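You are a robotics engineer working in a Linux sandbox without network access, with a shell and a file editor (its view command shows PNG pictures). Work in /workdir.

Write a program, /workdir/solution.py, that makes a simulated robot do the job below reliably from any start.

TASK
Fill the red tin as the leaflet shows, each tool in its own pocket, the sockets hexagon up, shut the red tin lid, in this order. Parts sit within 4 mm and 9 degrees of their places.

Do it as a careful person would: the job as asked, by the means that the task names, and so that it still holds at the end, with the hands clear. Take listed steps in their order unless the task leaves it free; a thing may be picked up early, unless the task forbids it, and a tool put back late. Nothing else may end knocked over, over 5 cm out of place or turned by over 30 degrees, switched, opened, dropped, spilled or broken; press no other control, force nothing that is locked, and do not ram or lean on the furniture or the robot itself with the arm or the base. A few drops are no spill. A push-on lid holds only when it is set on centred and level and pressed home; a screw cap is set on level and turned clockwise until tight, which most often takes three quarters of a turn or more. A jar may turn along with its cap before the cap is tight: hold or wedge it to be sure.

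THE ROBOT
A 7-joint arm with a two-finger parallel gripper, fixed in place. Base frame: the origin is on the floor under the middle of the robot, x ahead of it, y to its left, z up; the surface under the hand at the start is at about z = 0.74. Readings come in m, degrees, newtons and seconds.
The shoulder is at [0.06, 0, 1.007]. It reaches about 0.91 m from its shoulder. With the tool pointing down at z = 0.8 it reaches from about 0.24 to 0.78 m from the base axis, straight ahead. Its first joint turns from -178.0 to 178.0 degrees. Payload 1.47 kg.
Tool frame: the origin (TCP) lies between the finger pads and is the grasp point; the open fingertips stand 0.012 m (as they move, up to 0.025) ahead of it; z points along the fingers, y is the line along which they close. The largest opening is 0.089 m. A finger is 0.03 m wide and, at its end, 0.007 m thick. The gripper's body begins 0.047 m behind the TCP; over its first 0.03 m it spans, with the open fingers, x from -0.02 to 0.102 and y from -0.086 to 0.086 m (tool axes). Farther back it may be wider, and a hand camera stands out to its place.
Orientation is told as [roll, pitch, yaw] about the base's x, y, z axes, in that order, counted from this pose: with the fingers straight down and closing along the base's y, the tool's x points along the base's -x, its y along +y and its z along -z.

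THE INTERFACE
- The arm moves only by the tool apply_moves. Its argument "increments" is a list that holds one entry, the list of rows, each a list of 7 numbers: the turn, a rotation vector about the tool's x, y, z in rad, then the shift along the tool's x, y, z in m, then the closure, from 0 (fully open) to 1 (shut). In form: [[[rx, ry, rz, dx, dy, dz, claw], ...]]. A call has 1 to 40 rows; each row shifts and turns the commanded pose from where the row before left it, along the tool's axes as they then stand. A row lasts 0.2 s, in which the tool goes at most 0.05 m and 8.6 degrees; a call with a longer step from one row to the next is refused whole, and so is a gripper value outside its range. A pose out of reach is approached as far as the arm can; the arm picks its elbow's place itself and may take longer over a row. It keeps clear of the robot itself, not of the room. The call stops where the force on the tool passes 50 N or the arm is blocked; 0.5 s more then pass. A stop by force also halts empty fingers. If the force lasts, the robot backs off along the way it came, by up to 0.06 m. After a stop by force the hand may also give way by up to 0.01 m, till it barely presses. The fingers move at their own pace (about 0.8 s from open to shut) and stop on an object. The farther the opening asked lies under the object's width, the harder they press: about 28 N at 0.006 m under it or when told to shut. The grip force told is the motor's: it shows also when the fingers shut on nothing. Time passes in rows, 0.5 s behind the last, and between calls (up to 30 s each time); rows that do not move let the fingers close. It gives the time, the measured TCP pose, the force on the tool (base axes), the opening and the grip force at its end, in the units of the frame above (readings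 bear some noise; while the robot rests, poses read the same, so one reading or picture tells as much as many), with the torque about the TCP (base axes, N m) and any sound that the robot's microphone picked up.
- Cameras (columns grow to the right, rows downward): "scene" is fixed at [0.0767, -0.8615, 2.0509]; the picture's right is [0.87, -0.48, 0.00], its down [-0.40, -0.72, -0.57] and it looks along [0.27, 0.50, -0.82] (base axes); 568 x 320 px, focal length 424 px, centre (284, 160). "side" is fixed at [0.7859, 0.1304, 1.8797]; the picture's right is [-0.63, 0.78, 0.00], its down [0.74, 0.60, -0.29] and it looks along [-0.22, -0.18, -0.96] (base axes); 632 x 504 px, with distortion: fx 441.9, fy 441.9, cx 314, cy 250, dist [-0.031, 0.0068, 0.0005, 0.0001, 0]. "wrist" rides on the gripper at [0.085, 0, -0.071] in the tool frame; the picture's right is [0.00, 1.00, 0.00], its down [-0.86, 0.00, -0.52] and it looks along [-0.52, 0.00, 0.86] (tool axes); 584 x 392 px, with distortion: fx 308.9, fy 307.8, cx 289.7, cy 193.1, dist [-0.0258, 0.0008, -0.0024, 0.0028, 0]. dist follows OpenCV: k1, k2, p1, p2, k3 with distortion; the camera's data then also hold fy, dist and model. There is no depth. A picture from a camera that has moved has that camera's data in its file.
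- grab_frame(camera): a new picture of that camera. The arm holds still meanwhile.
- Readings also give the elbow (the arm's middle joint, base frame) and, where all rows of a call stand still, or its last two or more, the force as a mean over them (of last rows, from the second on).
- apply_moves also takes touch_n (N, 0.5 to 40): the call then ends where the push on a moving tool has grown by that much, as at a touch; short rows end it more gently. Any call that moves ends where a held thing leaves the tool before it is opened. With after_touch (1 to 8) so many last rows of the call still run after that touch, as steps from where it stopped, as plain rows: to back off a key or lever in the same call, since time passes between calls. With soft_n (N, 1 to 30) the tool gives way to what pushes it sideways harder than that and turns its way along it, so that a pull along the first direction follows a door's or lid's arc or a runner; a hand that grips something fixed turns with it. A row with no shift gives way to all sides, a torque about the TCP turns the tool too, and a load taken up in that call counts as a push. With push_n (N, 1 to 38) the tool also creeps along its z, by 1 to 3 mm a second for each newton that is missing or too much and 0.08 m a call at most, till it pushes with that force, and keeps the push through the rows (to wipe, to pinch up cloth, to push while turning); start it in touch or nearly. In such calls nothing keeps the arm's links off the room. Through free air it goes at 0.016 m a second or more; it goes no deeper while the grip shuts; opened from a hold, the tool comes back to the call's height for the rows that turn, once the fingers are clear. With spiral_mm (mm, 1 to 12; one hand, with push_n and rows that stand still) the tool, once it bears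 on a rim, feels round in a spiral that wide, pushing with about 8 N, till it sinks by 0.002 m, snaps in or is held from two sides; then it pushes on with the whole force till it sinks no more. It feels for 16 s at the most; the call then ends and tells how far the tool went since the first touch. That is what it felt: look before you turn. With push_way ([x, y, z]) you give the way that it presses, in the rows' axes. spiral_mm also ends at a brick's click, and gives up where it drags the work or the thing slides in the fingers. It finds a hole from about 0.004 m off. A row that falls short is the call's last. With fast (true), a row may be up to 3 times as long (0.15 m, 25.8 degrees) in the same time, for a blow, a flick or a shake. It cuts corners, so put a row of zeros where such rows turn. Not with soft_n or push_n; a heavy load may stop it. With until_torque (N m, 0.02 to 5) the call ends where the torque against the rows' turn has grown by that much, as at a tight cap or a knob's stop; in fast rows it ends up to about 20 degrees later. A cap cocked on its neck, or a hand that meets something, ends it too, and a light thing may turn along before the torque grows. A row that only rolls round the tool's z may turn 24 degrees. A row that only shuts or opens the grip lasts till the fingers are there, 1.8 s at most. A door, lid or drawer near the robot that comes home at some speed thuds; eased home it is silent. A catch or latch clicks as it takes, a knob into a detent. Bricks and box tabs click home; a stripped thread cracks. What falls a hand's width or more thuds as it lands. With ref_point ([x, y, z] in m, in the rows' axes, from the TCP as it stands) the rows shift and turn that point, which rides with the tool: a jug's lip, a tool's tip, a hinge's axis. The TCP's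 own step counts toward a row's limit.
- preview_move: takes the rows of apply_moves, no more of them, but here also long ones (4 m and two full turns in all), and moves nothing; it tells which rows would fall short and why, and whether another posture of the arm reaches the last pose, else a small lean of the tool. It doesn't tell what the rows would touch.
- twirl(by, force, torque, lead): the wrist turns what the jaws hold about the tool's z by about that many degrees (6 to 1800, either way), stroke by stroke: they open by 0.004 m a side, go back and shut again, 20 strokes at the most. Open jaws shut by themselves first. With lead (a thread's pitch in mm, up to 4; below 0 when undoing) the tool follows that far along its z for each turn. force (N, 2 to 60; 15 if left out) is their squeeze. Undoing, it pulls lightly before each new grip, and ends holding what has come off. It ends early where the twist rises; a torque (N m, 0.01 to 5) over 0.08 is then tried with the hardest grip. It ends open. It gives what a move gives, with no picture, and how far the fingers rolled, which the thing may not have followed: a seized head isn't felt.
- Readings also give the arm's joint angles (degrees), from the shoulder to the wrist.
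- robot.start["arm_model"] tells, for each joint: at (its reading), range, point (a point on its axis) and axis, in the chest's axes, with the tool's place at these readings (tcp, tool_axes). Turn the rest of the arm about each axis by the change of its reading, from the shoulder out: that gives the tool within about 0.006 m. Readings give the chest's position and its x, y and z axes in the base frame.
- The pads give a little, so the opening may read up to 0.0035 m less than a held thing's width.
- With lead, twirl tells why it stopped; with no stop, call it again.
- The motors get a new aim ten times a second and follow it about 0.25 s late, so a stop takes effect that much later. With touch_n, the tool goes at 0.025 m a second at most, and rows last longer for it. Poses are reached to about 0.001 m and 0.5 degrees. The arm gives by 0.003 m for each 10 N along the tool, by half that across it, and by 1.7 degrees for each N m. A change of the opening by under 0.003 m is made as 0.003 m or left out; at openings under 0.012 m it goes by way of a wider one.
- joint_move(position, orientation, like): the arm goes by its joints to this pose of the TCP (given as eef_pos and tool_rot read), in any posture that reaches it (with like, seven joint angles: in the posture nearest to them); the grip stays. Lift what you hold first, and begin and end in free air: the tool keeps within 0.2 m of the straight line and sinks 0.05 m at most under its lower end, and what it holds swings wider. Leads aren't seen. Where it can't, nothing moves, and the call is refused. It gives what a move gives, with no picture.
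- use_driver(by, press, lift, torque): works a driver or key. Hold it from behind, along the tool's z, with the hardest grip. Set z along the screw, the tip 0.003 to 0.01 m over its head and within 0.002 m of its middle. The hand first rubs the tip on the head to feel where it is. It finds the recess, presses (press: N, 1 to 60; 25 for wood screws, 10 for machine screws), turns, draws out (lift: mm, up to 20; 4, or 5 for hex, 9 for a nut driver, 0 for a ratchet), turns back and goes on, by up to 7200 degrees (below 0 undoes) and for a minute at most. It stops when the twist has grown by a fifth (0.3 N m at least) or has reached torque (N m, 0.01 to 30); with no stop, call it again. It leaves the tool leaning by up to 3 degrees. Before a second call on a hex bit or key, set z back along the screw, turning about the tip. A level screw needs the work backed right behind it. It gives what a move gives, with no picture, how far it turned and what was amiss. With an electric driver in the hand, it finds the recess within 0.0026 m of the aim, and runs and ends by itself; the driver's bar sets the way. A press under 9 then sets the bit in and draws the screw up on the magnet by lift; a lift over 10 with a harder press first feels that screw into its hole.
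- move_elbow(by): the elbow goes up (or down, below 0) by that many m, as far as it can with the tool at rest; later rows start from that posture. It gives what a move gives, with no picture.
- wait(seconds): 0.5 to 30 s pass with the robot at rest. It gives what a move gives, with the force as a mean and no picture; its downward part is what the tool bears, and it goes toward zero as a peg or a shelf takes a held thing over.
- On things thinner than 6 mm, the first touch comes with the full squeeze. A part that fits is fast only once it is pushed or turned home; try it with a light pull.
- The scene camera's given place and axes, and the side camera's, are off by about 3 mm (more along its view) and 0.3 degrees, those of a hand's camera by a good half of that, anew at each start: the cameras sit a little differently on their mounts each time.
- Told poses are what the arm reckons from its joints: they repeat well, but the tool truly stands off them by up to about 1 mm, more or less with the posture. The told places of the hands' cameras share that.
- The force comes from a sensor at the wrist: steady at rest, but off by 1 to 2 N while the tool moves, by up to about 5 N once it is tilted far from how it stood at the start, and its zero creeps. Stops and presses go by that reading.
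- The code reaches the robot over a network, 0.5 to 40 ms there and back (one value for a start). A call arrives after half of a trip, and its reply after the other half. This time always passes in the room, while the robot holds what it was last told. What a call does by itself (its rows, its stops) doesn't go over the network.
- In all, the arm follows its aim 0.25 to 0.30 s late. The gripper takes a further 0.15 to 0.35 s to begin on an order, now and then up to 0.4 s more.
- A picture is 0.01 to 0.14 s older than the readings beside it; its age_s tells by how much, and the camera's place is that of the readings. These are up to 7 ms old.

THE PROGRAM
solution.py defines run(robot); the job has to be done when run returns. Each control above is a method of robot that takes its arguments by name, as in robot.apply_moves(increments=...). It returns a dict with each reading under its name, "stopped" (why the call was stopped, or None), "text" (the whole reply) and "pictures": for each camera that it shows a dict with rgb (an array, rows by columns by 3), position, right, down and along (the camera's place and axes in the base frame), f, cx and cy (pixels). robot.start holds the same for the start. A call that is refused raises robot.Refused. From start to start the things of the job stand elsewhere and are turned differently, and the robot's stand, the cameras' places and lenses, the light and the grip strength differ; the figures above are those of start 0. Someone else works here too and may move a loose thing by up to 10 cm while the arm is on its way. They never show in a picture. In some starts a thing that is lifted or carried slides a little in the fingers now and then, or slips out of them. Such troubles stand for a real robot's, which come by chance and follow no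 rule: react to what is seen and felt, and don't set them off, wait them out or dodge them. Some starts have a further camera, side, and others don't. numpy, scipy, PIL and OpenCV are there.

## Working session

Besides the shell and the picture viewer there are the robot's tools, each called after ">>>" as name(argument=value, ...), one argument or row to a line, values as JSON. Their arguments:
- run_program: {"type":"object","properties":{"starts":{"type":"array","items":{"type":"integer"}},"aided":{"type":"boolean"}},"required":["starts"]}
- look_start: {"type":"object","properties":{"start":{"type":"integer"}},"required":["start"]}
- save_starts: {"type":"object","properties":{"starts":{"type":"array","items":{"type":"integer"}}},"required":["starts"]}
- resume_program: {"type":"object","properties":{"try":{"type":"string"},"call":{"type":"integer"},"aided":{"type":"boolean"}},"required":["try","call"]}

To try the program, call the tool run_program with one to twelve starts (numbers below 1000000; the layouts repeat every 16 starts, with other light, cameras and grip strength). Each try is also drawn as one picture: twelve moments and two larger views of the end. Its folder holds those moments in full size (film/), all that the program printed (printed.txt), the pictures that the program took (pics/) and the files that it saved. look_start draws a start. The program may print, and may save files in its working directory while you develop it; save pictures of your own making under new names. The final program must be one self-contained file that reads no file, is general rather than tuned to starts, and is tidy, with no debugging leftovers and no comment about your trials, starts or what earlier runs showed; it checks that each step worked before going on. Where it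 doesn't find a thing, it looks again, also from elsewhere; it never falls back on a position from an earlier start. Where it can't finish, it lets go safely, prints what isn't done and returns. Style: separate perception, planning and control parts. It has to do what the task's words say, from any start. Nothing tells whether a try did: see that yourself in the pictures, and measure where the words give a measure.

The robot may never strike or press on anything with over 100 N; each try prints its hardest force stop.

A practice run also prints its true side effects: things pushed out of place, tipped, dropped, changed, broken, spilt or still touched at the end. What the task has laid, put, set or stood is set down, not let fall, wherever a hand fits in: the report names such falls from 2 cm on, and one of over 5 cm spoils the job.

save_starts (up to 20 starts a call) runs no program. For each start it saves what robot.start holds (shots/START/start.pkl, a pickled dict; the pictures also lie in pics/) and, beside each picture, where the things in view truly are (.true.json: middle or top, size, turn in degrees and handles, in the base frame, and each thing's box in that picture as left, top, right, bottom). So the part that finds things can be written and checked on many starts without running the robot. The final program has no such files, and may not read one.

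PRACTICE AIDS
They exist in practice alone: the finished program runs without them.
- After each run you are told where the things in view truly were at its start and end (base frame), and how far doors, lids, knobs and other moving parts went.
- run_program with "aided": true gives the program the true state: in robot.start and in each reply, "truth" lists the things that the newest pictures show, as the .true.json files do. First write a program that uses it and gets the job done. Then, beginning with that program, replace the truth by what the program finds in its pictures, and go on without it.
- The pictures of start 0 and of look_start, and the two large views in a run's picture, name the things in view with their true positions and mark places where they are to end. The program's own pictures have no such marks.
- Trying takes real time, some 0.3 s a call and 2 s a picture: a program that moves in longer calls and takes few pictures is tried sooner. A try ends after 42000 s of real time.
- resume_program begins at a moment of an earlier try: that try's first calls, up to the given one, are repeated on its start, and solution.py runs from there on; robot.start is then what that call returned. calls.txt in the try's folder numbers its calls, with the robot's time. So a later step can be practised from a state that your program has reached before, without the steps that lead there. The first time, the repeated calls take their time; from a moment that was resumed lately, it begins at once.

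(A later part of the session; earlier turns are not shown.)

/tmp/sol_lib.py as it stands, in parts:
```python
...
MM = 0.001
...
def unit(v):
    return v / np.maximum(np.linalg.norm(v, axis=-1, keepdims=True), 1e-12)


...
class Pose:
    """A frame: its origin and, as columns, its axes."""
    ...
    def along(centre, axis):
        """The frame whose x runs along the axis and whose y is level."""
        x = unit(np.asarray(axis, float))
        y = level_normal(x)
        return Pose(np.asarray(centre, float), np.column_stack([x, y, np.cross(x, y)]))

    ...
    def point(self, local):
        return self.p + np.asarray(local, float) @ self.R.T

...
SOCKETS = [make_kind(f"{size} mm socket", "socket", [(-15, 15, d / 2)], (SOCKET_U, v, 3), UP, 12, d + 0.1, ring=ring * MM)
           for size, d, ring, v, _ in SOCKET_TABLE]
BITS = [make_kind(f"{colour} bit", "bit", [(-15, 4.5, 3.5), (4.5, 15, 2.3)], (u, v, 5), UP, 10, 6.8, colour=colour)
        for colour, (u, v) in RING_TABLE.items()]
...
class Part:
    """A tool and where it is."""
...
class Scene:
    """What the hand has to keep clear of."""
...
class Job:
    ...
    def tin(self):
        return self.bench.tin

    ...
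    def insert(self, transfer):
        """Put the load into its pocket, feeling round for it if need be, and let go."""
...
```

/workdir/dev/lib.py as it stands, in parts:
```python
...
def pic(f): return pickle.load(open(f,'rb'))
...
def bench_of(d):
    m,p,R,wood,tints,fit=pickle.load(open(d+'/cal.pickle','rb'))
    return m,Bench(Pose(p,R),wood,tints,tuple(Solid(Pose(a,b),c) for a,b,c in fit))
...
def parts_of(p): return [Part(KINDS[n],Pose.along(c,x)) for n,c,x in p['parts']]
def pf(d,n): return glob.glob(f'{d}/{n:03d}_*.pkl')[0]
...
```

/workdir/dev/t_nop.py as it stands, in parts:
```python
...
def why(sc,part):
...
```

```bash
cd /workdir && for s in 190 198 199; do echo == $s; grep "##" runs/046_start$s/log.txt | grep -E "SCEN|SETBACK|NOTSEATED|VIA|DRAG|NOPLAN|survey|END|tilt 90" | grep -v confirm | cut -c4-170; done; sed -n 150,427p src/p_planning.py
```

```text
== 190
survey 19 loose, 19 missing, rough: large rat[  26 -199]; long exte[  12 -294]; small rat[  14 -252]; 22 mm soc[ 95 258]; 19 mm soc[-132  157]; short ext[ -71 -359]; 1
SETBACK yellowbit the arm fell short of its way (stopped in row 6: the held thing left the tool; the commanded pose is now the measured one) call 126 pic 44 ['travel',
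in_its_seat NOTSEATED checkseat yellow bit [  16. -102.    5.] ax [0.0, 0.0, 1.0] | true red bit e [ -0.3 -23.8   0.6] yaw -90.0 tilt 0 
survey 18 loose, 18 missing, rough: long exte[  12 -295]; large rat[  25 -200]; small rat[  14 -252]; 22 mm soc[ 96 257]; 19 mm soc[-132  157]; short ext[ -71 -359]; 1
study 4 views red bit [110.3 292.1 -13.8] ax [-0.77, -0.64, -0.01] | true yellow bit e [-0.  -0.7  0.8] yaw -51.0 tilt 90  
plan_step NOPLAN red bit [110.3 292.1 -13.8] ax [-0.77, -0.64, -0.01] | true yellow bit e [-0.  -0.7  0.8] yaw -51.0 tilt 90 
plan_drag DRAG red bit [110.3 292.1 -13.8] ax [-0.77, -0.64, -0.01] | true yellow bit e [-0.  -0.7  0.8] yaw -51.0 tilt 90 tool [90.  0.  0.] pull [-14.5  -3.8   0. ] 
study 4 views red bit [110.5 292.2 -13.8] ax [-0.77, -0.64, 0.0] | true yellow bit e [ 0.3 -0.6  0.8] yaw -51.0 tilt 90  
plan_step NOPLAN red bit [110.5 292.2 -13.8] ax [-0.77, -0.64, 0.0] | true yellow bit e [ 0.3 -0.6  0.8] yaw -51.0 tilt 90 
plan_drag DRAG red bit [110.5 292.2 -13.8] ax [-0.77, -0.64, 0.0] | true yellow bit e [ 0.3 -0.6  0.8] yaw -51.0 tilt 90 tool [90.  0.  0.] pull [-14.5  -3.9   0. ] 
study 4 views red bit [110.5 292.3 -13.8] ax [-0.76, -0.65, -0.0] | true yellow bit e [ 0.2 -0.5  0.8] yaw -49.0 tilt 90  
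plan_step NOPLAN red bit [110.5 292.3 -13.8] ax [-0.76, -0.65, -0.0] | true yellow bit e [ 0.2 -0.5  0.8] yaw -49.0 tilt 90 
plan_drag DRAG red bit [110.5 292.3 -13.8] ax [-0.76, -0.65, -0.0] | true yellow bit e [ 0.2 -0.5  0.8] yaw -49.0 tilt 90 tool [90.  0.  0.] pull [-14.4  -4.1   0. ] 
study 4 views red bit [110.7 292.4 -13.8] ax [-0.74, -0.67, -0.01] | true yellow bit e [-0.6 -0.4  0.8] yaw -48.0 tilt 90  
plan_step NOPLAN red bit [110.7 292.4 -13.8] ax [-0.74, -0.67, -0.01] | true yellow bit e [-0.6 -0.4  0.8] yaw -48.0 tilt 90 
plan_drag DRAG red bit [110.7 292.4 -13.8] ax [-0.74, -0.67, -0.01] | true yellow bit e [-0.6 -0.4  0.8] yaw -48.0 tilt 90 tool [90.  0.  0.] pull [-23.9  -7.4   0. ] 
study 4 views red bit [110.  293.5 -13.8] ax [-0.57, -0.82, -0.0] | true yellow bit e [-0.3 -0.3  0.8] yaw -36.0 tilt 90  
plan_step NOPLAN red bit [110.  293.5 -13.8] ax [-0.57, -0.82, -0.0] | true yellow bit e [-0.3 -0.3  0.8] yaw -36.0 tilt 90 
plan_drag DRAG red bit [110.  293.5 -13.8] ax [-0.57, -0.82, -0.0] | true yellow bit e [-0.3 -0.3  0.8] yaw -36.0 tilt 90 tool [90.  0.  0.] pull [-43.3 -25.1   0. ] 
survey 18 loose, 18 missing, rough: long exte[  12 -295]; large rat[  25 -200]; small rat[  14 -252]; 19 mm soc[-132  157]; short ext[ -71 -359]; 15 mm soc[-96 231]; 1
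study 4 views red bit [109.8 294.1 -13.8] ax [-0.51, -0.86, -0.0] | true yellow bit e [-0.5  0.3  0.8] yaw -31.0 tilt 90  
plan_step NOPLAN red bit [109.8 294.1 -13.8] ax [-0.51, -0.86, -0.0] | true yellow bit e [-0.5  0.3  0.8] yaw -31.0 tilt 90 
plan_drag DRAG red bit [109.8 294.1 -13.8] ax [-0.51, -0.86, -0.0] | true yellow bit e [-0.5  0.3  0.8] yaw -31.0 tilt 90 tool [105.   0.   0.] pull [-41.4 -28.    0. 
survey 18 loose, 18 missing, rough: long exte[  12 -295]; large rat[  25 -200]; small rat[  14 -252]; 19 mm soc[-132  157]; short ext[ -71 -359]; 15 mm soc[-96 231]; 1
study 4 views red bit [108.5 294.3 -13.8] ax [-0.37, -0.93, -0.0] | true yellow bit e [-0.8 -0.5  0.8] yaw -23.0 tilt 90  
plan_step NOPLAN red bit [108.5 294.3 -13.8] ax [-0.37, -0.93, -0.0] | true yellow bit e [-0.8 -0.5  0.8] yaw -23.0 tilt 90 (4s)
plan_drag DRAG red bit [108.5 294.3 -13.8] ax [-0.37, -0.93, -0.0] | true yellow bit e [-0.8 -0.5  0.8] yaw -23.0 tilt 90 tool [45.  0.  0.] pull [-1.3 25.   0. ] 
study 4 views red bit [112.4 293.6 -13.8] ax [-0.41, -0.91, -0.0] | true yellow bit e [ 0.1 -0.2  0.8] yaw 39.0 tilt 90  
plan_step NOPLAN red bit [112.4 293.6 -13.8] ax [-0.41, -0.91, -0.0] | true yellow bit e [ 0.1 -0.2  0.8] yaw 39.0 tilt 90 (4s)
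plan_drag DRAG red bit [112.4 293.6 -13.8] ax [-0.41, -0.91, -0.0] | true yellow bit e [ 0.1 -0.2  0.8] yaw 39.0 tilt 90 tool [90.  0.  0.] pull [-0.5 50.   0. ] 
study 4 views red bit [108.9 343.9 -13.8] ax [-0.41, -0.91, -0.0] | true yellow bit e [-0.4 -0.9  0.8] yaw 39.0 tilt 90  
plan_step VIA red bit pick [-24.   0.   0.] place [-180.    0.    0.] w 30.0 o 42.0 goal [ 30.  300.  -13.8] 
study 4 views red bit [ 30.7 299.5 -13.8] ax [-0.01, 1.0, -0.0] | true yellow bit e [-0.6 -1.3  0.8] yaw -23.0 tilt 90  
plan_step VIA red bit pick [91. 60.  0.] place [ 90. -30.   0.] w 6.8 o 18.8 goal [-10.  260.   -2.3] 
END 730 calls 181 pics 1393.9 s
== 198
survey 19 loose, 19 missing, rough: large rat[  25 -199]; long exte[  13 -294]; small rat[  14 -252]; 22 mm soc[192 318]; short ext[-151 -303]; 19 mm soc[-23 264]; 15 
SETBACK bluebit there is no clear way for the arm call 188 pic 58 ['go', 'fill', 'run', 'run']
in_its_seat NOTSEATED checkseat blue bit [-16. -78.   5.] ax [0.0, 0.0, 1.0] | true red bit e [-32.3   1.1  -0.4] yaw -90.0 tilt 0 
END 274 calls 77 pics 533.6 s
== 199
survey 19 loose, 19 missing, rough: large rat[  25 -199]; long exte[  12 -294]; small rat[  14 -252]; 22 mm soc[ 56 290]; 19 mm soc[-18 292]; short ext[ -31 -375]; 19 
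SETBACK greenbit there is no clear way for the arm call 139 pic 48 ['go', 'fill', 'run', 'run']
in_its_seat NOTSEATED checkseat green bit [  16. -126.    5.] ax [0.0, 0.0, 1.0] | true yellow bit e [  0.  -23.1  -0.6] yaw -90.0 tilt 0 
END 249 calls 71 pics 479.1 s
            height = max(level, min(start.p[2], goal.p[2]))
            stops = [ends[0]] + [Pose(np.r_[t.p[:2], height], t.R) for t in detour] + [ends[1]]
            way = [tool for a, b in zip(stops, stops[1:]) for tool in poses_between(a, b, 0.015, 10)]
            rises = poses_between(start, ends[0], 0.02)[1:] + poses_between(goal, ends[1], 0.02)
            if self.passable(way[1:] + rises, balls):
                return stops + [goal]
        return None

    def lookout(self, target, direction, distance, near):
        """A tool pose close to `near` whose camera sees the target from that direction, or None."""
        if not in_groove(self.tin, target) and self.lid.grown(12 * MM).met_by(target, direction[None])[0]:
            return None
        options = [attitude(yaw, pitch) for yaw in range(0, 360, 15) for pitch in (0, 10, 20, 30, 40, 50)]
        tools = [Pose(target + distance * direction - R @ CAMERA_MOUNT, R) for R in options]
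        off_centre = angle_between(-direction @ np.array(options), unit(CAMERA_LOOKS + (0.08, 0, 0)))
        swing = np.array([np.abs(yaw_within_limits(t) - yaw_within_limits(near)).sum() for t in tools])
        usable = posture(tools, spare=14)[2] & (off_centre < 24)
        ranked = sorted(np.flatnonzero(usable), key=lambda index: off_centre[index] + swing[index] / 5)
        return next((tools[index] for index in ranked if self.room([tools[index]], FULL_OPENING) > 8 * MM), None)

    def bare_places(self, part, axes, count=10):
        """Poses with these axes in which a part would rest at so many other bare, level places in easy reach, the nearest first."""
        spots = plane_grid(self.tin, (-0.23, 0.2), (-0.48, 0.5), 0.02).reshape(-1, 3)
        spots = spots[np.abs(np.linalg.norm(spots[:, :2] - SHOULDER[:2], axis=1) - 0.48) < 0.11]
        along = np.linspace(-1, 1, 7)[:, None, None] * part.kind.half_length * axes[0] * (1, 1, 0)
        levels = floor_level(self.tin.local(spots + along + 0.035 * circle(8)[:, None, None]))
        spots = spots + np.outer(levels[0, 0], UP)
        room = np.min([solid.distance(spots + along) for solid in self.things + self.tall + [tin_solid(self.tin)]], axis=(0, 1))
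        spots, taken = spots[(room > 0.04) & (np.ptp(levels, axis=(0, 1)) == 0)], [part.pose.p]
        for spot in spots[np.argsort(np.linalg.norm(spots - part.pose.p, axis=1))]:
            if len(taken) <= count and all(np.linalg.norm(spot - other) > 0.05 for other in taken):
                taken.append(spot)
                yield from (Pose.along(spot + UP * (part.kind.half_length if axis[2] > 0.8 else part.kind.radius), axis) for axis in axes)


@dataclass(frozen=True, eq=False)
class Hold:
    """The tool's pose in a part's frame, and the opening with which it holds the part."""
    tool: Pose
    width: float

    @staticmethod
    def askew(width, slant, along, beyond):
        """`slant` is 0 for fingers that come along the axis from its upper end, and +-90 from the side.

        The middle of the fingertips lies at `along` on the axis and `beyond` past it.
        """
        sin, cos = np.sin(np.radians(slant)), np.cos(np.radians(slant))
        axes = np.column_stack([(sin, 0, cos), (0, 1, 0), (-cos, 0, sin)])
        return Hold(Pose(np.array([along, 0, np.sign(slant) * beyond]) - fingertip_reach(width) * axes[:, 2], axes), width)


def corner_drop(slant):
    """How far a pad's corner leads its middle when the pad is that much askew."""
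    return PAD_HALF * abs(np.sin(np.radians(slant)))


def end_holds(kind, buried, slants=(0, 6, 12, 18), beyonds=(0,)):
    """From above on a standing part, the pads' corners keeping clear of that much of its foot."""
    foot, top = kind.body[0, :2]
    places = [(slant, foot + buried + above + corner_drop(slant), beyond)
              for beyond in beyonds for slant in slants for above in (3 * MM, 5 * MM, 9 * MM)]
    return [Hold.askew(kind.grip_width, side * slant, along, beyond) for slant, along, beyond in places
            if top - along > 0.17 * (top - foot) for side in ((-1, 1) if slant else (1,))]


def side_holds(kind, places):
    """From above on a lying part, at these places along it and at several depths."""
    depths = (kind.radius - 1.5 * MM,) if kind.upright else (5 * MM, 3.5 * MM, 2.4 * MM)
    holds = []
    for along, depth, lean, side in product(places, depths, (0, -6, 6, -12, 12, -22, 22), (-1, 1)):
        width = 2 * max(radius for start, end, radius in kind.body if start < along + PAD_HALF and end > along - PAD_HALF)
        if depth - corner_drop(lean) > (0 if kind.upright else 1.5 * MM):
            holds.append(Hold.askew(width, side * (90 + lean), along, depth - corner_drop(lean)))
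    return holds


def leaning_holds(kind):
    """On a lying socket or bit from either end, the pads' lower corners reaching down to the floor."""
    return [Hold.askew(kind.grip_width, side * (90 - end * lean), kind.body[0, :2].mean() + end * (6 * MM - corner_drop(90 - lean)),
                       kind.radius - 1.2 * MM - corner_drop(lean)) for lean in (14, 28, 42) for end in (1, -1) for side in (-1, 1)]


def lengthwise_holds(kind):
    """From above on a short lying part, with a finger at each of its ends; a socket's broad ends allow shallow ones."""
    width, axes = 2 * kind.half_length, attitude(90)
    depths = [kind.radius - 1.5 * MM, 3.5 * MM] + ([0, -2.5 * MM, 3.2 * MM - kind.radius] if kind.family == "socket" else [])
    return [Hold(Pose(np.array([0, aside, fingertip_reach(width) - depth]), axes @ turn(UP, yaw)), width) for depth in depths
            for aside in np.array([0, -6, 6, -10, 10, -12.5, 12.5]) * MM for yaw in (0, 180) if width + PICK_ROOM < FULL_OPENING]


def corner_holds(kind):
    """Askew, so that the pads clear the floor both when the part lies and when it stands."""
    slants = (-30, 30, -60, 60, -38, 38, -52, 52) if kind.family == "socket" else (-30, 30)
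    return [Hold.askew(kind.grip_width, slant, 2 * MM - kind.half_length + corner_drop(slant),
                       kind.radius - 1.2 * MM - corner_drop(90 - slant)) for slant in slants]


@dataclass(frozen=True)
class Transfer:
    """Where the tool takes a part, where it leaves it, and where the part then is."""
    part: Part
    width: float
    opening: float
    pick: Pose
    place: Pose
    goal: Pose
    to_seat: bool


def tool_options(scene, kind, pose, hold, room_wanted, steepest, twist=0):
    """The workable tool poses for one hold, spun about the part's axis, each with its cost.

    With a twist, the pads stand that much askew to the part and square it up as they close.
    """
    if abs(pose.x[2]) > 0.8:
        spins = np.arange(0, 360, 15) + angles_of(scene.tin.R @ FINGERS_DOWN)[0]
    else:
        spins = np.add.outer([0, 180], [0] if kind.head else [0, -5, 5, -10, 10, -17, 17, -25, 25]).ravel()
    pivot = np.array([hold.tool.point((0, 0, fingertip_reach(hold.width) - 7 * MM))[0], 0, 0])
    tools = [pose @ Pose(pivot, turn((1, 0, 0), spin) @ turn(UP, askew)) @ hold.tool.moved(-pivot)
             for spin in spins for askew in {twist, -twist}]
    options = []
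    for tool, joints, reached in zip(tools, *posture(tools)[::2]):
        lean = angle_between(tool.z, -UP)
        if not reached or lean > steepest or scene.room([tool], hold.width) <= 0:
            continue
        way = [tool] + [tool.moved(share * APPROACH * back) for back in (-tool.z, UP) for share in (0.5, 1)]
        room = scene.room(way, hold.width + room_wanted) if posture(way + [tool.moved(UP * 0.05)])[2].all() else -1
        if room > 0:
            strain = (max(abs(joints[6]) - 110, 0) + max(abs(joints[4]) - 70, 0) + max(30 - joints[5], 0)) / 10
            options.append((tool, lean / 3 + max(12 - room / MM, 0) + strain))
    return options


def find_transfer(scene, start, failed_grips, room, twist, part, holds, goals, steepest):
    """The best way to bring a part to the first goal that one of the holds can serve; with no goals, to its seat.

    A long tool may be left a few millimetres above its seat where the foam has no room for the fingers.
    """
    kind, to_seat = part.kind, goals is None
    if to_seat and not scene.open:
        return None
    drops = (0, 3 * MM, 5 * MM, 7 * MM) if to_seat and not kind.upright else (0,)
    picks = {hold: tool_options(scene, kind, part.pose, hold, room, steepest, twist) for hold in holds}
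    picks = {hold: options for hold, options in picks.items() if options}

    @cache
    def approachable(pick, width):
        return scene.route(start, pick.moved(-pick.z * APPROACH), [width + room]) is not None

    def candidates(hold, goal):
        for drop in drops:
            places = tool_options(scene, kind, goal.moved(UP * drop), hold, RELEASE_ROOM, steepest)
            for pick, pick_cost in picks[hold]:
                tried = sum(abs(pick.y @ grip.y) > 0.85 and pick.z @ grip.z > 0.98 for grip in failed_grips)
                pick_angles = yaw_within_limits(pick)
                for place, place_cost in places:
                    yaw, _, roll = np.abs(pick_angles - angles_at(place))
                    cost = holds.index(hold) / 8 + drop / MM + pick_cost + place_cost + roll / 3 + 15 * tried
                    yield (cost + yaw / (3 if kind.family == "bit" else 60),
                           Transfer(part, hold.width, hold.width + room, pick, place, goal.moved(UP * drop), to_seat))
            if places:
                return

    angles_at = cache(yaw_within_limits)
    for goal in () if not picks else [scene.tin @ kind.seat] if to_seat else goals:
        ranked = sorted((candidate for hold in picks for candidate in candidates(hold, goal)), key=lambda pair: pair[0])
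        for transfer in islice((transfer for _, transfer in ranked if approachable(transfer.pick, transfer.width)), 12):
            held = gripped(kind, transfer.pick.inverse() @ part.pose)
            if scene.route(transfer.pick.moved(UP * LIFT), transfer.place.moved(UP * ABOVE), [transfer.width], held):
                return transfer
    return None


def plan_step(scene, start, part, failed_grips=()):
    """The next transfer for a part: into its seat if that can be done, else to a bare place where it is better off."""
    kind = part.kind
    standing = list(scene.bare_places(part, [UP]))
    lying_anywhere = list(scene.bare_places(part, [scene.tin.y, -scene.tin.y], 60))
    lying = lying_anywhere[:20]
    loose = end_holds(kind, kind.sink if kind.family == "bit" else 7 * MM, (0, 10, 20, 30, 40), (0, -7 * MM))

    def can_be_stood(pose):
        laid = Part(kind, pose)
        return find_transfer(scene, start, (), PICK_ROOM, 0, laid, corner_holds(kind), scene.bare_places(laid, [UP]), 65) is not None

    if not kind.upright:
        anywhere = [along for along in kind.grip_at + np.array([0, -10, 10, -20, 20, 30, 40]) * MM
                    if along < (kind.head[0] - kind.head[1] - PAD_HALF if kind.head else kind.half_length)]
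        ways = [(part, side_holds(kind, [kind.grip_at]), None, 35), (part, side_holds(kind, anywhere), lying, 45),
                (part, lengthwise_holds(kind), lying, 45)]
    elif not part.fallen:
        ways = [(part, end_holds(kind, kind.sink), None, 40), (part, loose, standing, 45)]
    elif part.pose.x[2] > -0.6:
        lying = list(islice(filter(can_be_stood, lying_anywhere), 6))
        ways = [(part, corner_holds(kind), standing, 65), (part, side_holds(kind, np.array([0, -8, 8, -14, 14, -20]) * MM), lying, 45),
                (part, leaning_holds(kind), lying, 50), (part, lengthwise_holds(kind), lying, 45)]
        if part.pose.x[2] > 0.6:
            ways.append((part, loose, standing, 45))
    else:
        lying = list(islice((pose for pose in lying_anywhere if can_be_stood(Pose.along(pose.p, -pose.x))), 6))
        ways = [(part.reversed(), corner_holds(kind), lying, 65), (part.reversed(), loose, standing, 45)]
    transfers = (find_transfer(scene, start, failed_grips, room, twist, *way)
                 for room, twist in PICK_STYLES if kind.upright or not twist for way in ways)
    return next(filter(None, transfers), None)


def open_pulls(scene, part):
    """Shifts that slide a lying part to where it can be gripped; first those along its axis, since it rolls across it."""
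    kind, axis = part.kind, unit(part.pose.x * (1, 1, 0))
    ball = np.array([[*part.pose.p + UP * MM, kind.radius - 1.5 * MM]])
    holds = side_holds(kind, [kind.grip_at])[:2] + lengthwise_holds(kind)[::3]

    def room_after(pull):
        return scene.gap(scene.things + scene.tall, [Pose(pull, np.eye(3))], ball)

    for askew, length in product((0, 25, 50, 80), (0.015, 0.025, 0.05, 0.1)):
        ways = [length * turn(UP, angle) @ axis for angle in {askew, -askew, 180 + askew, 180 - askew}]
        for pull in sorted(ways, key=room_after, reverse=True):
            slide = [Pose(share * pull, np.eye(3)) for share in np.linspace(0.2, 1, 17)]
            end = scene.tin.local(part.pose.p + pull)
            if not in_groove(scene.tin, part.pose.p):
                end[2] = floor_level(end, TROUGH_W * in_trough(end)) + kind.radius
            rest = Pose.along(scene.tin.point(end), axis)
            if (scene.gap(scene.things + scene.floors + scene.tall, slide, ball) > 0
                    and any(tool_options(scene, kind, rest, hold, PICK_ROOM, 45) for hold in holds)):
                yield pull


def fingertip_poses(spot, leans, yaws):
    """Poses of the closed fingers with their end face, or its lowest edge, on a spot."""
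    for (pitch, roll), yaw in product(leans, yaws):
        axes = attitude(yaw, pitch, roll)
        lowest = -np.sign(np.round(axes[2], 3)) * (PAD_HALF, FINGER_END, 0) + (0, 0, fingertip_reach(0))
        for aside in product((0,) if pitch else (0, -11 * MM, 11 * MM), (0,) if roll else (0, -4 * MM, 4 * MM)):
            yield Pose(spot - axes @ (lowest + (*aside, 0)), axes)


def plan_drag(scene, start, part):
    """Where the closed fingertips press on a lying part that cannot be gripped, and the pull that frees it; or None.

    From a groove of the foam, an edge of the fingertips draws it into the trough.
    """
    tin, (first, last, radius) = scene.tin, max(part.kind.body, key=lambda piece: piece[1] - piece[0])
    top = tin.local(part.pose.point(((first + last) / 2, 0, 0)) + UP * radius)
    if top[2] < floor_level(top) + 1.5 * MM and not in_trough(top):
        way = TROUGH[2:].mean() - top[1]
        pulls, top = [tin.y * way], (top[0], top[1] + np.sign(way) * 9 * MM, 1 * MM)
        leans, yaws = product([0], (35, -35, 25, -25, 15, -15)), (90, 270)
    else:
        pulls = open_pulls(scene, part)
        leans, yaws = sorted(product((0, 20, -20, 35, 55), (0, 20, -20, 45, -45)), key=np.linalg.norm), range(0, 360, 15)
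    tools = list(fingertip_poses(tin.point(top), leans, angles_of(tin.R @ FINGERS_DOWN)[0] + np.array(yaws)))
    tools = [tool for tool, reached in zip(tools, posture(tools)[2]) if reached and scene.room([tool], 0) > 0]
    for pull in pulls if tools else ():
        for clearance, tool in product((2 * MM, 0), tools):
            way = [tool.moved(share * pull + back) for share in np.linspace(0, 1, 9)
                   for back in (0, UP * HOVER - tool.z * APPROACH / 2, UP * HOVER - tool.z * APPROACH)]
            if scene.room(way, 0) > clearance and posture(way)[2].all() and scene.route(start, way[2], [0]):
                return tool, pull
    return None


def gripped(kind, pose):
    """A part, given in the tool's frame, once the closing fingers have squared it up between them."""
    axis = pose.x * ((0, 1, 0) if abs(pose.x[1]) > 0.8 else (1, 0, 1))
    return Part(kind, Pose.along(pose.p * (1, 0, 1), axis))


def refuges(scene, tool, part, opening):
    """Tool poses, turned as now, that would set the held part on bare ground."""
    for goal in scene.bare_places(part, [UP if part.standing else part.pose.x]):
        place = tool.moved(goal.p - part.pose.p)
        if scene.route(tool, place.moved(UP * ABOVE), [opening], Part(part.kind, tool.inverse() @ part.pose)):
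            yield place
```

```bash
cd /workdir && grep -n "plan_drag DRAG" runs/046_start201/log.txt | sed -n 2p | cut -d: -f1 | { read n; sed -n "$n,$((n+14))p" runs/046_start201/log.txt | cut -c1-175; grep -n " pic " runs/046_start201/log.txt | awk -F: -v n=$n '$1<n' | tail -1; }; grep -n "plan_drag DRAG" runs/046_start190/log.txt | sed -n 1p | cut -d: -f1 | { read n; sed -n "$n,$((n+14))p" runs/046_start190/log.txt | cut -c1-175;  grep -n " pic " runs/046_start190/log.txt | awk -F: -v n=$n '$1<n' | tail -1; }; cat dev/t_nop.py; sed -n 1,149p src/p_planning.py
```

```text
## plan_drag DRAG red bit [-146.8 -105.5  -25.8] ax [0.03, -1.0, -0.0] | true orange bit e [-0.2 -0.3 -0.2] yaw -179.0 tilt 90 tool [-0.  0.  0.] pull [  0.4 -15.    0. ] 
522 move_ 0 {'by': 0.2} t 1080.7 [0.4113, -0.2596, 0.8336] [0.2, -0.1, 74.7] F [0.4, 0.1, -0.1] w 0.0888 0.0 [-66, 7, 29, 134, -5, 40, 72]  {'out of reach, approached as far a
523 apply 1  t 1081.4 [0.4113, -0.2596, 0.8336] [0.2, -0.1, 74.7] F [0.5, 0.2, -0.3] w 0.0888 0.0 [-66, 7, 29, 134, -5, 40, 72]  
524 apply 1  t 1083.2 [0.4113, -0.2595, 0.8336] [0.2, -0.1, 74.7] F [0.6, 0.0, -0.1] w 0.0 22.7 [-66, 7, 29, 134, -5, 40, 72]  
525 apply 15  t 1086.7 [0.4075, -0.2318, 0.8082] [-0.2, -0.2, 0.1] F [0.5, 0.0, -0.2] w 0.0 22.8 [-56, 6, 22, 140, -4, 34, 150]  
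526 apply 9 {'touch_n': 3.0} t 1089.1 [0.4077, -0.2319, 0.7755] [-0.2, -0.2, 0.2] F [0.5, 0.2, 0.1] w 0.0 22.6 [-60, 12, 25, 140, -11, 29, 154]  
527 apply 10 {'touch_n': 3.0} t 1090.8 [0.4079, -0.2318, 0.7704] [-0.2, -0.2, 0.1] F [0.6, 0.1, 0.0] w 0.0 22.4 [-60, 13, 25, 140, -12, 28, 155] stopped in row 6: the force on
528 apply 3  t 1091.9 [0.4078, -0.2318, 0.7703] [-0.2, -0.2, 0.1] F [-0.3, 0.5, 2.5] w 0.0 21.9 [-60, 13, 25, 140, -12, 28, 155]  
529 apply 2 {'touch_n': 15} t 1092.8 [0.408, -0.239, 0.7704] [-0.1, -0.2, 0.2] F [-1.0, 3.7, 5.9] w 0.0 22.6 [-60, 14, 24, 139, -12, 29, 154]  
530 apply 3  t 1094.0 [0.4077, -0.24, 0.7713] [-0.2, -0.2, 0.1] F [0.6, 0.3, -0.3] w 0.0 22.3 [-60, 14, 24, 139, -12, 29, 154]  
531 apply 8 {'touch_n': 3.0} t 1095.2 [0.4078, -0.24, 0.7704] [-0.2, -0.2, 0.1] F [0.5, 0.2, 0.4] w 0.0 23.4 [-60, 14, 24, 139, -12, 29, 154] stopped in row 4: the force on th
532 apply 3  t 1096.4 [0.4078, -0.24, 0.7704] [-0.2, -0.2, 0.1] F [0.0, 0.6, 2.3] w 0.0 22.8 [-60, 14, 24, 139, -12, 29, 154]  
533 apply 2 {'touch_n': 15} t 1097.3 [0.4078, -0.2474, 0.7699] [-0.2, -0.2, 0.1] F [0.0, -0.8, 3.4] w 0.0 22.5 [-60, 14, 24, 138, -12, 29, 153]  
534 apply 3  t 1098.5 [0.4077, -0.2467, 0.7712] [-0.2, -0.2, 0.1] F [0.6, 0.2, -0.4] w 0.0 22.6 [-60, 14, 24, 138, -12, 29, 153]  
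535 apply 6  t 1100.2 [0.4081, -0.2468, 0.8084] [-0.2, -0.2, 0.1] F [0.7, -0.1, -0.3] w 0.0 23.0 [-61, 8, 25, 138, -6, 35, 149]  
591:521 pic 185 orangebit_study
## plan_drag DRAG red bit [110.3 292.1 -13.8] ax [-0.77, -0.64, -0.01] | true yellow bit e [-0.  -0.7  0.8] yaw -51.0 tilt 90 tool [90.  0.  0.] pull [-14.5  -3.8   0. ] 
216 apply 1  t 441.6 [0.6346, 0.0722, 0.8438] [0.2, 0.0, 90.1] F [-0.2, -0.2, 0.5] w 0.0887 0.1 [17, 29, -11, 99, 7, 53, 93]  
217 apply 1  t 443.5 [0.6344, 0.0726, 0.8439] [0.0, -0.2, 90.1] F [-0.2, 0.1, 0.1] w 0.0 17.9 [16, 29, -11, 100, 7, 52, 93]  
218 apply 4  t 444.9 [0.6643, 0.1141, 0.8204] [0.0, -0.2, 90.1] F [0.0, 0.1, 0.4] w 0.0 17.5 [18, 37, -10, 90, 8, 54, 96]  
219 apply 8 {'touch_n': 3.0} t 447.1 [0.6653, 0.1139, 0.7883] [0.0, -0.2, 90.1] F [-0.2, 0.0, 0.4] w 0.0 17.3 [18, 40, -9, 90, 8, 50, 96]  
220 apply 10 {'touch_n': 3.0} t 448.9 [0.6652, 0.1138, 0.7833] [0.0, -0.2, 90.1] F [0.0, 0.0, 0.5] w 0.0 18.0 [18, 41, -9, 90, 8, 49, 96] stopped in row 6: the force on the to
221 apply 3  t 450.1 [0.6654, 0.1138, 0.7832] [-0.1, -0.2, 90.1] F [-0.3, 0.1, 2.8] w 0.0 17.1 [18, 41, -9, 90, 8, 49, 96]  
222 apply 2 {'touch_n': 15} t 451.0 [0.6593, 0.1123, 0.7836] [-0.3, -0.2, 90.2] F [2.1, 0.4, 4.2] w 0.0 17.9 [18, 40, -9, 93, 8, 48, 95]  
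223 apply 3  t 452.2 [0.6571, 0.1121, 0.7843] [0.0, -0.2, 90.1] F [0.1, 0.1, 0.4] w 0.0 18.1 [18, 39, -9, 93, 8, 48, 96]  
224 apply 8 {'touch_n': 3.0} t 453.3 [0.6575, 0.112, 0.7834] [0.0, -0.2, 90.1] F [-0.1, 0.0, 0.8] w 0.0 17.3 [18, 39, -9, 93, 8, 48, 95] stopped in row 3: the force on the too
225 apply 3  t 454.5 [0.6576, 0.112, 0.7833] [-0.1, -0.2, 90.1] F [-0.4, -0.1, 2.8] w 0.0 17.6 [18, 39, -9, 93, 8, 48, 96]  
226 apply 2 {'touch_n': 15} t 455.5 [0.65, 0.1103, 0.7815] [0.0, -0.2, 90.1] F [-0.1, 0.3, 0.4] w 0.0 17.6 [18, 38, -9, 95, 8, 47, 95]  
227 apply 3  t 456.7 [0.6502, 0.1099, 0.7847] [0.0, -0.2, 90.1] F [0.1, 0.1, 0.2] w 0.0 17.7 [18, 38, -9, 95, 8, 48, 95]  
228 apply 6  t 458.5 [0.6504, 0.1095, 0.8213] [-0.1, -0.2, 90.1] F [-0.1, 0.1, 0.1] w 0.0 17.1 [19, 34, -10, 94, 8, 52, 96]  
229 apply 1  t 459.3 [0.6503, 0.1095, 0.8211] [0.0, -0.2, 90.1] F [-0.1, 0.0, 0.1] w 0.0 17.6 [19, 35, -10, 94, 8, 52, 96]  
240:215 pic 80 yellowbit_study
import sys; sys.path.insert(0,'/workdir/dev')
from lib import *
def why(sc,part):
    k=part.kind
    lying=list(sc.bare_places(part,[sc.tin.y,-sc.tin.y]))
    for name,holds,st in (('corner',corner_holds(k),65),('side',side_holds(k,np.array([0,-8,8,-14,14,-20])*MM),45),('lean',leaning_holds(k),50),('length',lengthwise_holds(k),45)):
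        opts=[(h,o) for h in holds for o in tool_options(sc,k,part.pose,h,PICK_ROOM,st)]
        ap=[(h,o) for h,o in opts[:30] if sc.route(HOME,o[0].moved(-o[0].z*APPROACH),[h.width+PICK_ROOM])]
        pl=sum(bool(tool_options(sc,k,lying[0],h,RELEASE_ROOM,st)) for h in {h for h,o in ap})
        print('  ',name,'picks',len(opts),'approachable',len(ap),'placeable holds',pl)
    t=plan_step(sc,HOME,part); print('  plan',t and angles_of(t.pick.R))
if __name__=='__main__':
  m,b=bench_of('runs/044_start186'); tin=b.tin
  others=[Part(k,tin@k.seat) for k in BITS[:5]]
  sc=Scene(tin,others,b.fittings,b.lid)
  for p,ax in (((-37.7,-130.5,3.2),(1,-.06,-.01)),((-37.7,-130.5,3.5),(1,-.06,0)),((-25.6,-130.5,2.9),(1,-.03,-.03))):
    print(p); why(sc,Part(BITS[0],Pose.along(tin.point(np.array(p)*MM),unit(np.array(ax,float)))))
  m,b=bench_of('runs/039_start190'); tin=b.tin
  sc=Scene(tin,[Part(k,tin@k.seat) for k in SOCKETS+BITS[:2]],b.fittings,b.lid)
  for dz in (3.5,3.0,2.5,2.0):
    print(dz); why(sc,Part(BITS[0],Pose.along(np.array([.405,-.28,tin.p[2]+TABLE_W+dz*MM]),unit(np.array([.1,1,0.])))))
# ======================================================================================
# Planning: reach, clearance, grips and routes
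# ======================================================================================

SHOULDER = np.array([0.06, 0.0, 1.007])
UPPER_ARM, FOREARM = np.array([0.0525, 0.293]), np.array([0.0775, 0.3425])     # offset, length
WRIST_OFFSET, WRIST_LENGTH, LONGEST_SPAN = 0.076, 0.247, 0.640
TRAVEL_W = 26 * MM          # hand and load travel above this level, over all that stands on the board
PICK_ROOM, RELEASE_ROOM = 12 * MM, 4 * MM      # how much wider than a part the fingers open
# How much wider than a part the fingers open, and how far askew they stand to it: from plain to awkward.
PICK_STYLES = ((PICK_ROOM, 0), (6 * MM, 0), (9 * MM, 7), (12 * MM, 14), (18 * MM, 25), (4 * MM, 0), (5 * MM, 7))
APPROACH, LIFT, ABOVE = 32 * MM, 30 * MM, 20 * MM      # straight stretches before and after a grip, and before a release
HOVER = 5 * MM              # the fingertips come in this high over a part that they are to drag


def posture(tools, spare=0.0):
    """For each tool pose: the joint angles with the elbow up, the wrist's place, and whether the arm gets there.

    `spare` keeps that many degrees more from the postures in which the arm would swing its elbow aside.
    """
    p, R = np.array([t.p for t in tools]), np.array([t.R for t in tools])
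    x, z = R[..., 0], R[..., 2]
    hub = p - WRIST_LENGTH * z - SHOULDER
    upper, fore, forearm = np.linalg.norm(UPPER_ARM), np.linalg.norm(FOREARM), unit(hub)
    for _ in range(6):
        side = unit(forearm - dot(forearm, z)[:, None] * z)
        wrist = hub - WRIST_OFFSET * side
        span, bearing = np.linalg.norm(wrist, axis=1), np.arctan2(wrist[:, 1], wrist[:, 0])
        lean = np.arccos(wrist[:, 2] / span)
        shoulder = lean - np.arccos(np.clip((upper ** 2 + span ** 2 - fore ** 2) / (2 * upper * span), -1, 1))
        slope = lean + np.arccos(np.clip((fore ** 2 + span ** 2 - upper ** 2) / (2 * fore * span), -1, 1))
        shoulder, slope = shoulder - np.arctan2(*UPPER_ARM), slope + np.arctan2(*FOREARM)
        forearm = np.column_stack([np.sin(slope) * np.cos(bearing), np.sin(slope) * np.sin(bearing), np.cos(slope)])
    across, bend = level_normal(wrist), unit(np.cross(forearm, z))
    joints = np.degrees(np.column_stack([
        bearing, shoulder, 0 * span, slope - shoulder,
        np.arctan2(dot(np.cross(across, bend), forearm), dot(across, bend)),
        np.arccos(dot(forearm, z)), np.arctan2(dot(np.cross(side, x), z), dot(side, x))]))
    reached = ((span < LONGEST_SPAN) & (joints[:, 3] < 160 - spare) & (np.abs(joints[:, 4]) < 110 - spare)
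               & (joints[:, 5] > 14 + spare) & (np.abs(joints[:, 6]) < 150))
    return joints, wrist + SHOULDER, reached


def yaw_within_limits(tool):
    """The tool's angles, with the yaw counted so that moving between two of them spares the last joint's stop."""
    yaw, pitch, roll = angles_of(tool.R)
    bearing = np.degrees(np.arctan2(tool.p[1], tool.p[0] - SHOULDER[0]))
    return np.array([bearing + (yaw - bearing) % 360, pitch, roll])


def poses_between(start, end, step, degrees=7.0):
    """Poses on the way from start to end, the end included."""
    first, last = yaw_within_limits(start), yaw_within_limits(end)
    count = int(np.ceil(max(np.linalg.norm(end.p - start.p) / step, np.abs(last - first).sum() / degrees, 1)))
    return [Pose(start.p + share * (end.p - start.p), attitude(*(first + share * (last - first))))
            for share in np.arange(1, count + 1) / count]


def hand_balls(opening):
    """Balls (x, y, z, radius) in the tool's frame that make up the hand."""
    tip, gap = fingertip_reach(opening) / MM, opening / 2 / MM
    finger = [(x, y, 0, 0) for x in np.linspace(-15, 15, 7) for y in (0, 7)]
    finger += [(x, 3.5, back, 3.7) for x in np.linspace(-11.5, 11.5, 5) for back in (4, 9)]
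    finger += [(x, 6.5, back, 7) for x in (-8.5, 0, 8.5) for back in (17, 27)]
    finger += [(x, y, back, r) for x in (-6, 6) for y, back, r in ((12, 41, 13), (26, 61, 16))]
    balls = [(x, side * (gap + y), tip - back, r) for x, y, back, r in finger for side in (-1, 1)]
    balls += [(0, side * y, z, r) for side in (-1, 1) for y, z, r in ((gap / 2 + 30, -65, 22), (20, -100, 38))]
    balls += [(-16, 0, -100, 38), (0, 0, -140, 42), (0, 0, -190, 42), (0, 0, -240, 48)]
    balls += [(91, 0, -81, 29), (62, 0, -118, 16)]
    return np.array(balls) * MM


def load_balls(held):
    """Balls in the tool's frame around a held part, whose pose is given in that frame."""
    balls = []
    for solid in part_solids(held):
        length, radius = solid.half[:2]
        inset = max(length - radius / 2, 0)
        for along in np.linspace(-inset, inset, int(length / 0.008) + 2):
            balls.append([*solid.frame.point((along, 0, 0)), radius])
    return np.array(balls)


class Scene:
    """What the hand has to keep clear of."""

    def __init__(self, tin, parts=(), fittings=(), lid_angle=LID_OPEN):
        self.tin, self.open = tin, lid_angle == LID_OPEN
        (u0, u1, v0, v1), (u, v) = TROUGH, TIN_HALF
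        self.floors = [Solid.between(tin, (-1, -1, TABLE_W - 0.1), (1, 1, TABLE_W)), board_solid(tin),
                       Solid.between(tin, (-u, -v, BOARD_W), (u, v, TROUGH_W))]
        self.floors += [Solid.between(tin, (a, c, BOARD_W), (b, d, 0))
                        for a, b, c, d in ((-u, u0, -v, v), (u1, u, -v, v), (-u, u, -v, v0), (-u, u, v1, v))]
        self.floors += [Solid.between(tin, (a, c, BOARD_W), (b, d, RIM_W)) for a, b, c, d in (
            (-u, 2 * MM - u, -v, v), (u - 2 * MM, u, -v, v), (-u, u, -v, 2 * MM - v), (-u, u, v - 2 * MM, v))]
        self.lid, lid, side = lid_solid(tin, lid_angle), lid_frame(tin, lid_angle), v + 4 * MM
        self.floors += [Solid.between(tin, (u - 2 * MM, -v, BOARD_W), (u + 4 * MM, v, RIM_W + 1.5 * MM)),      # the hinge
                        Solid.between(lid, (GROOVE[0], -v, 0), (0, v, LID_DEPTH))]
        self.tall = [Solid.between(lid, (x0, y0, z0), (x1, y1, LID_DEPTH + 2 * MM)) for x0, x1, y0, y1, z0 in (
            (-LID_LENGTH - 12 * MM, -GROOVE_WIDTH, -side, side, -2 * MM), (-GROOVE_WIDTH, 0, -side, side, GROOVE[2]),
            (-GROOVE_WIDTH, -15 * MM, -side, 3 * MM - v, -2 * MM), (-GROOVE_WIDTH, -15 * MM, v - 3 * MM, side, -2 * MM))]
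        self.tall += [leaflet_solid(tin).grown(8 * MM),
                      Solid.between(tin, (-1, WALL_V, -1), (1, 1, 1)), Solid.between(tin, (WALL_U, -1, -1), (1, 1, 1))]
        self.things = [solid.grown(1.5 * MM) for part in parts for solid in part_solids(part)]
        self.things += [fitting.grown(0 if is_rack(fitting) else 1.5 * MM) for fitting in fittings]
        self.travel_level = max([tin.p[2] + TRAVEL_W] + [solid.corners()[:, 2].max() + 2 * MM for solid in self.things])

    @staticmethod
    def gap(solids, tools, balls):
        """The least distance between the solids and the balls carried through these tool poses."""
        centres = np.concatenate([tool.point(balls[:, :3]) for tool in tools])
        radii = np.tile(balls[:, 3], len(tools))
        low, high, least = (centres - radii[:, None]).min(0), (centres + radii[:, None]).max(0), 0.02
        for solid in solids:
            extent = np.abs(solid.frame.R) @ solid.half + least
            if np.all(solid.frame.p - extent < high) and np.all(solid.frame.p + extent > low):
                least = min(least, (solid.distance(centres) - radii).min())
        return least

    def room(self, tools, opening):
        """The hand's distance from things in these poses, the tall ones counting as nearer; negative if it touches."""
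        balls = hand_balls(opening)
        if self.gap(self.floors, tools, balls) < 0.3 * MM:
            return -1.0
        return min(self.gap(self.things, tools, balls), 0.6 * self.gap(self.tall, tools, balls))

    def passable(self, tools, balls):
        _, wrists, reached = posture(tools)
        wrist_balls = np.column_stack([wrists, np.full(len(wrists), 0.06)])
        return (reached.all() and self.gap(self.tall, tools, balls) > 3 * MM
                and self.gap(self.tall + self.things, [Pose(np.zeros(3), np.eye(3))], wrist_balls) > 0)

    def route(self, start, goal, openings, held=None):
        """Waypoints from start to goal for any of these openings: up, across as low as is safe, and down; or None."""
        balls = np.vstack([hand_balls(opening) for opening in openings] + ([load_balls(held)] if held else []))
        turning = [start] + poses_between(start, Pose(goal.p, goal.R), step=1.0, degrees=15)
        hang = max(-(balls[:, :3] @ tool.R[2] - balls[:, 3]).min() for tool in turning)
        lowest = self.travel_level + hang
        v_start, v_goal = self.tin.local([start.p, goal.p])[:, 1]

        def front(v, attitude_of):
            return Pose(self.tin.point((-0.05, np.clip(v, -0.3, 0.3), 0)), attitude_of.R)

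        middle = (v_start + v_goal) / 2
        detours = ([], [front(middle, turning[len(turning) // 2])],
                   [front(v_start, start), front(v_goal, goal)],
                   [front(v_start, start), front(middle, start), front(middle, goal), front(v_goal, goal)])
        for level, detour in product(lowest + np.array([0, 0.02, 0.05, 0.09, 0.13]), detours):
            ends = [Pose(np.r_[t.p[:2], max(t.p[2], level)], t.R) for t in (start, goal)]
```

```bash
cd /workdir && cat > dev/t_nop2.py <<'E'
import sys; sys.path.insert(0,'/workdir/dev')
from lib import *
from t_nop import why
for d,n,cases in (('runs/046_start201',185,(((-146.8,-105.5,-25.8),(.03,-1,0)),((-158.4,-45.8,-25.8),(-.17,-.99,0)),((114.1,234.4,-13.6),(-.2,.97,-.11)),((-17.3,-115.9,3.5),(-.08,-.87,-.48)))),('runs/046_start190',80,(((110.3,292.1,-13.8),(-.77,-.64,0)),))):
    m,b=bench_of(d); tin=b.tin; P=parts_of(pic(pf(d,n)))
    others=[p for p in P if p.kind.family!='socket' and not p.fallen]+[Part(k,tin@k.seat) for k in SOCKETS]
    sc=Scene(tin,others,b.fittings,b.lid)
    for p,ax in cases:
        print(p); t=time.time(); why(sc,Part(BITS[0],Pose.along(tin.point(np.array(p)*MM),unit(np.array(ax,float))))); print('  t',round(time.time()-t))
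E
python3 dev/t_nop2.py
```

```text
(-146.8, -105.5, -25.8)
   corner picks 0 approachable 0 placeable holds 0
   side picks 18 approachable 18 placeable holds 18
   lean picks 3 approachable 3 placeable holds 2
   length picks 0 approachable 0 placeable holds 0
  plan [91.72  0.    0.  ]
  t 2
(-158.4, -45.8, -25.8)
   corner picks 0 approachable 0 placeable holds 0
   side picks 36 approachable 30 placeable holds 30
   lean picks 9 approachable 9 placeable holds 7
   length picks 17 approachable 17 placeable holds 7
  plan [-99.74   0.     0.  ]
  t 2
(114.1, 234.4, -13.6)
   corner picks 0 approachable 0 placeable holds 0
   side picks 0 approachable 0 placeable holds 0
   lean picks 0 approachable 0 placeable holds 0
   length picks 0 approachable 0 placeable holds 0
  plan None
  t 4
(-17.3, -115.9, 3.5)
   corner picks 0 approachable 0 placeable holds 0
   side picks 51 approachable 30 placeable holds 11
   lean picks 29 approachable 29 placeable holds 3
   length picks 0 approachable 0 placeable holds 0
  plan [-95.25  22.78  -0.  ]
  t 2
(110.3, 292.1, -13.8)
   corner picks 0 approachable 0 placeable holds 0
   side picks 5 approachable 5 placeable holds 5
   lean picks 0 approachable 0 placeable holds 0
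   length picks 0 approachable 0 placeable holds 0
  plan [-140.27    0.      0.  ]
  t 1
```

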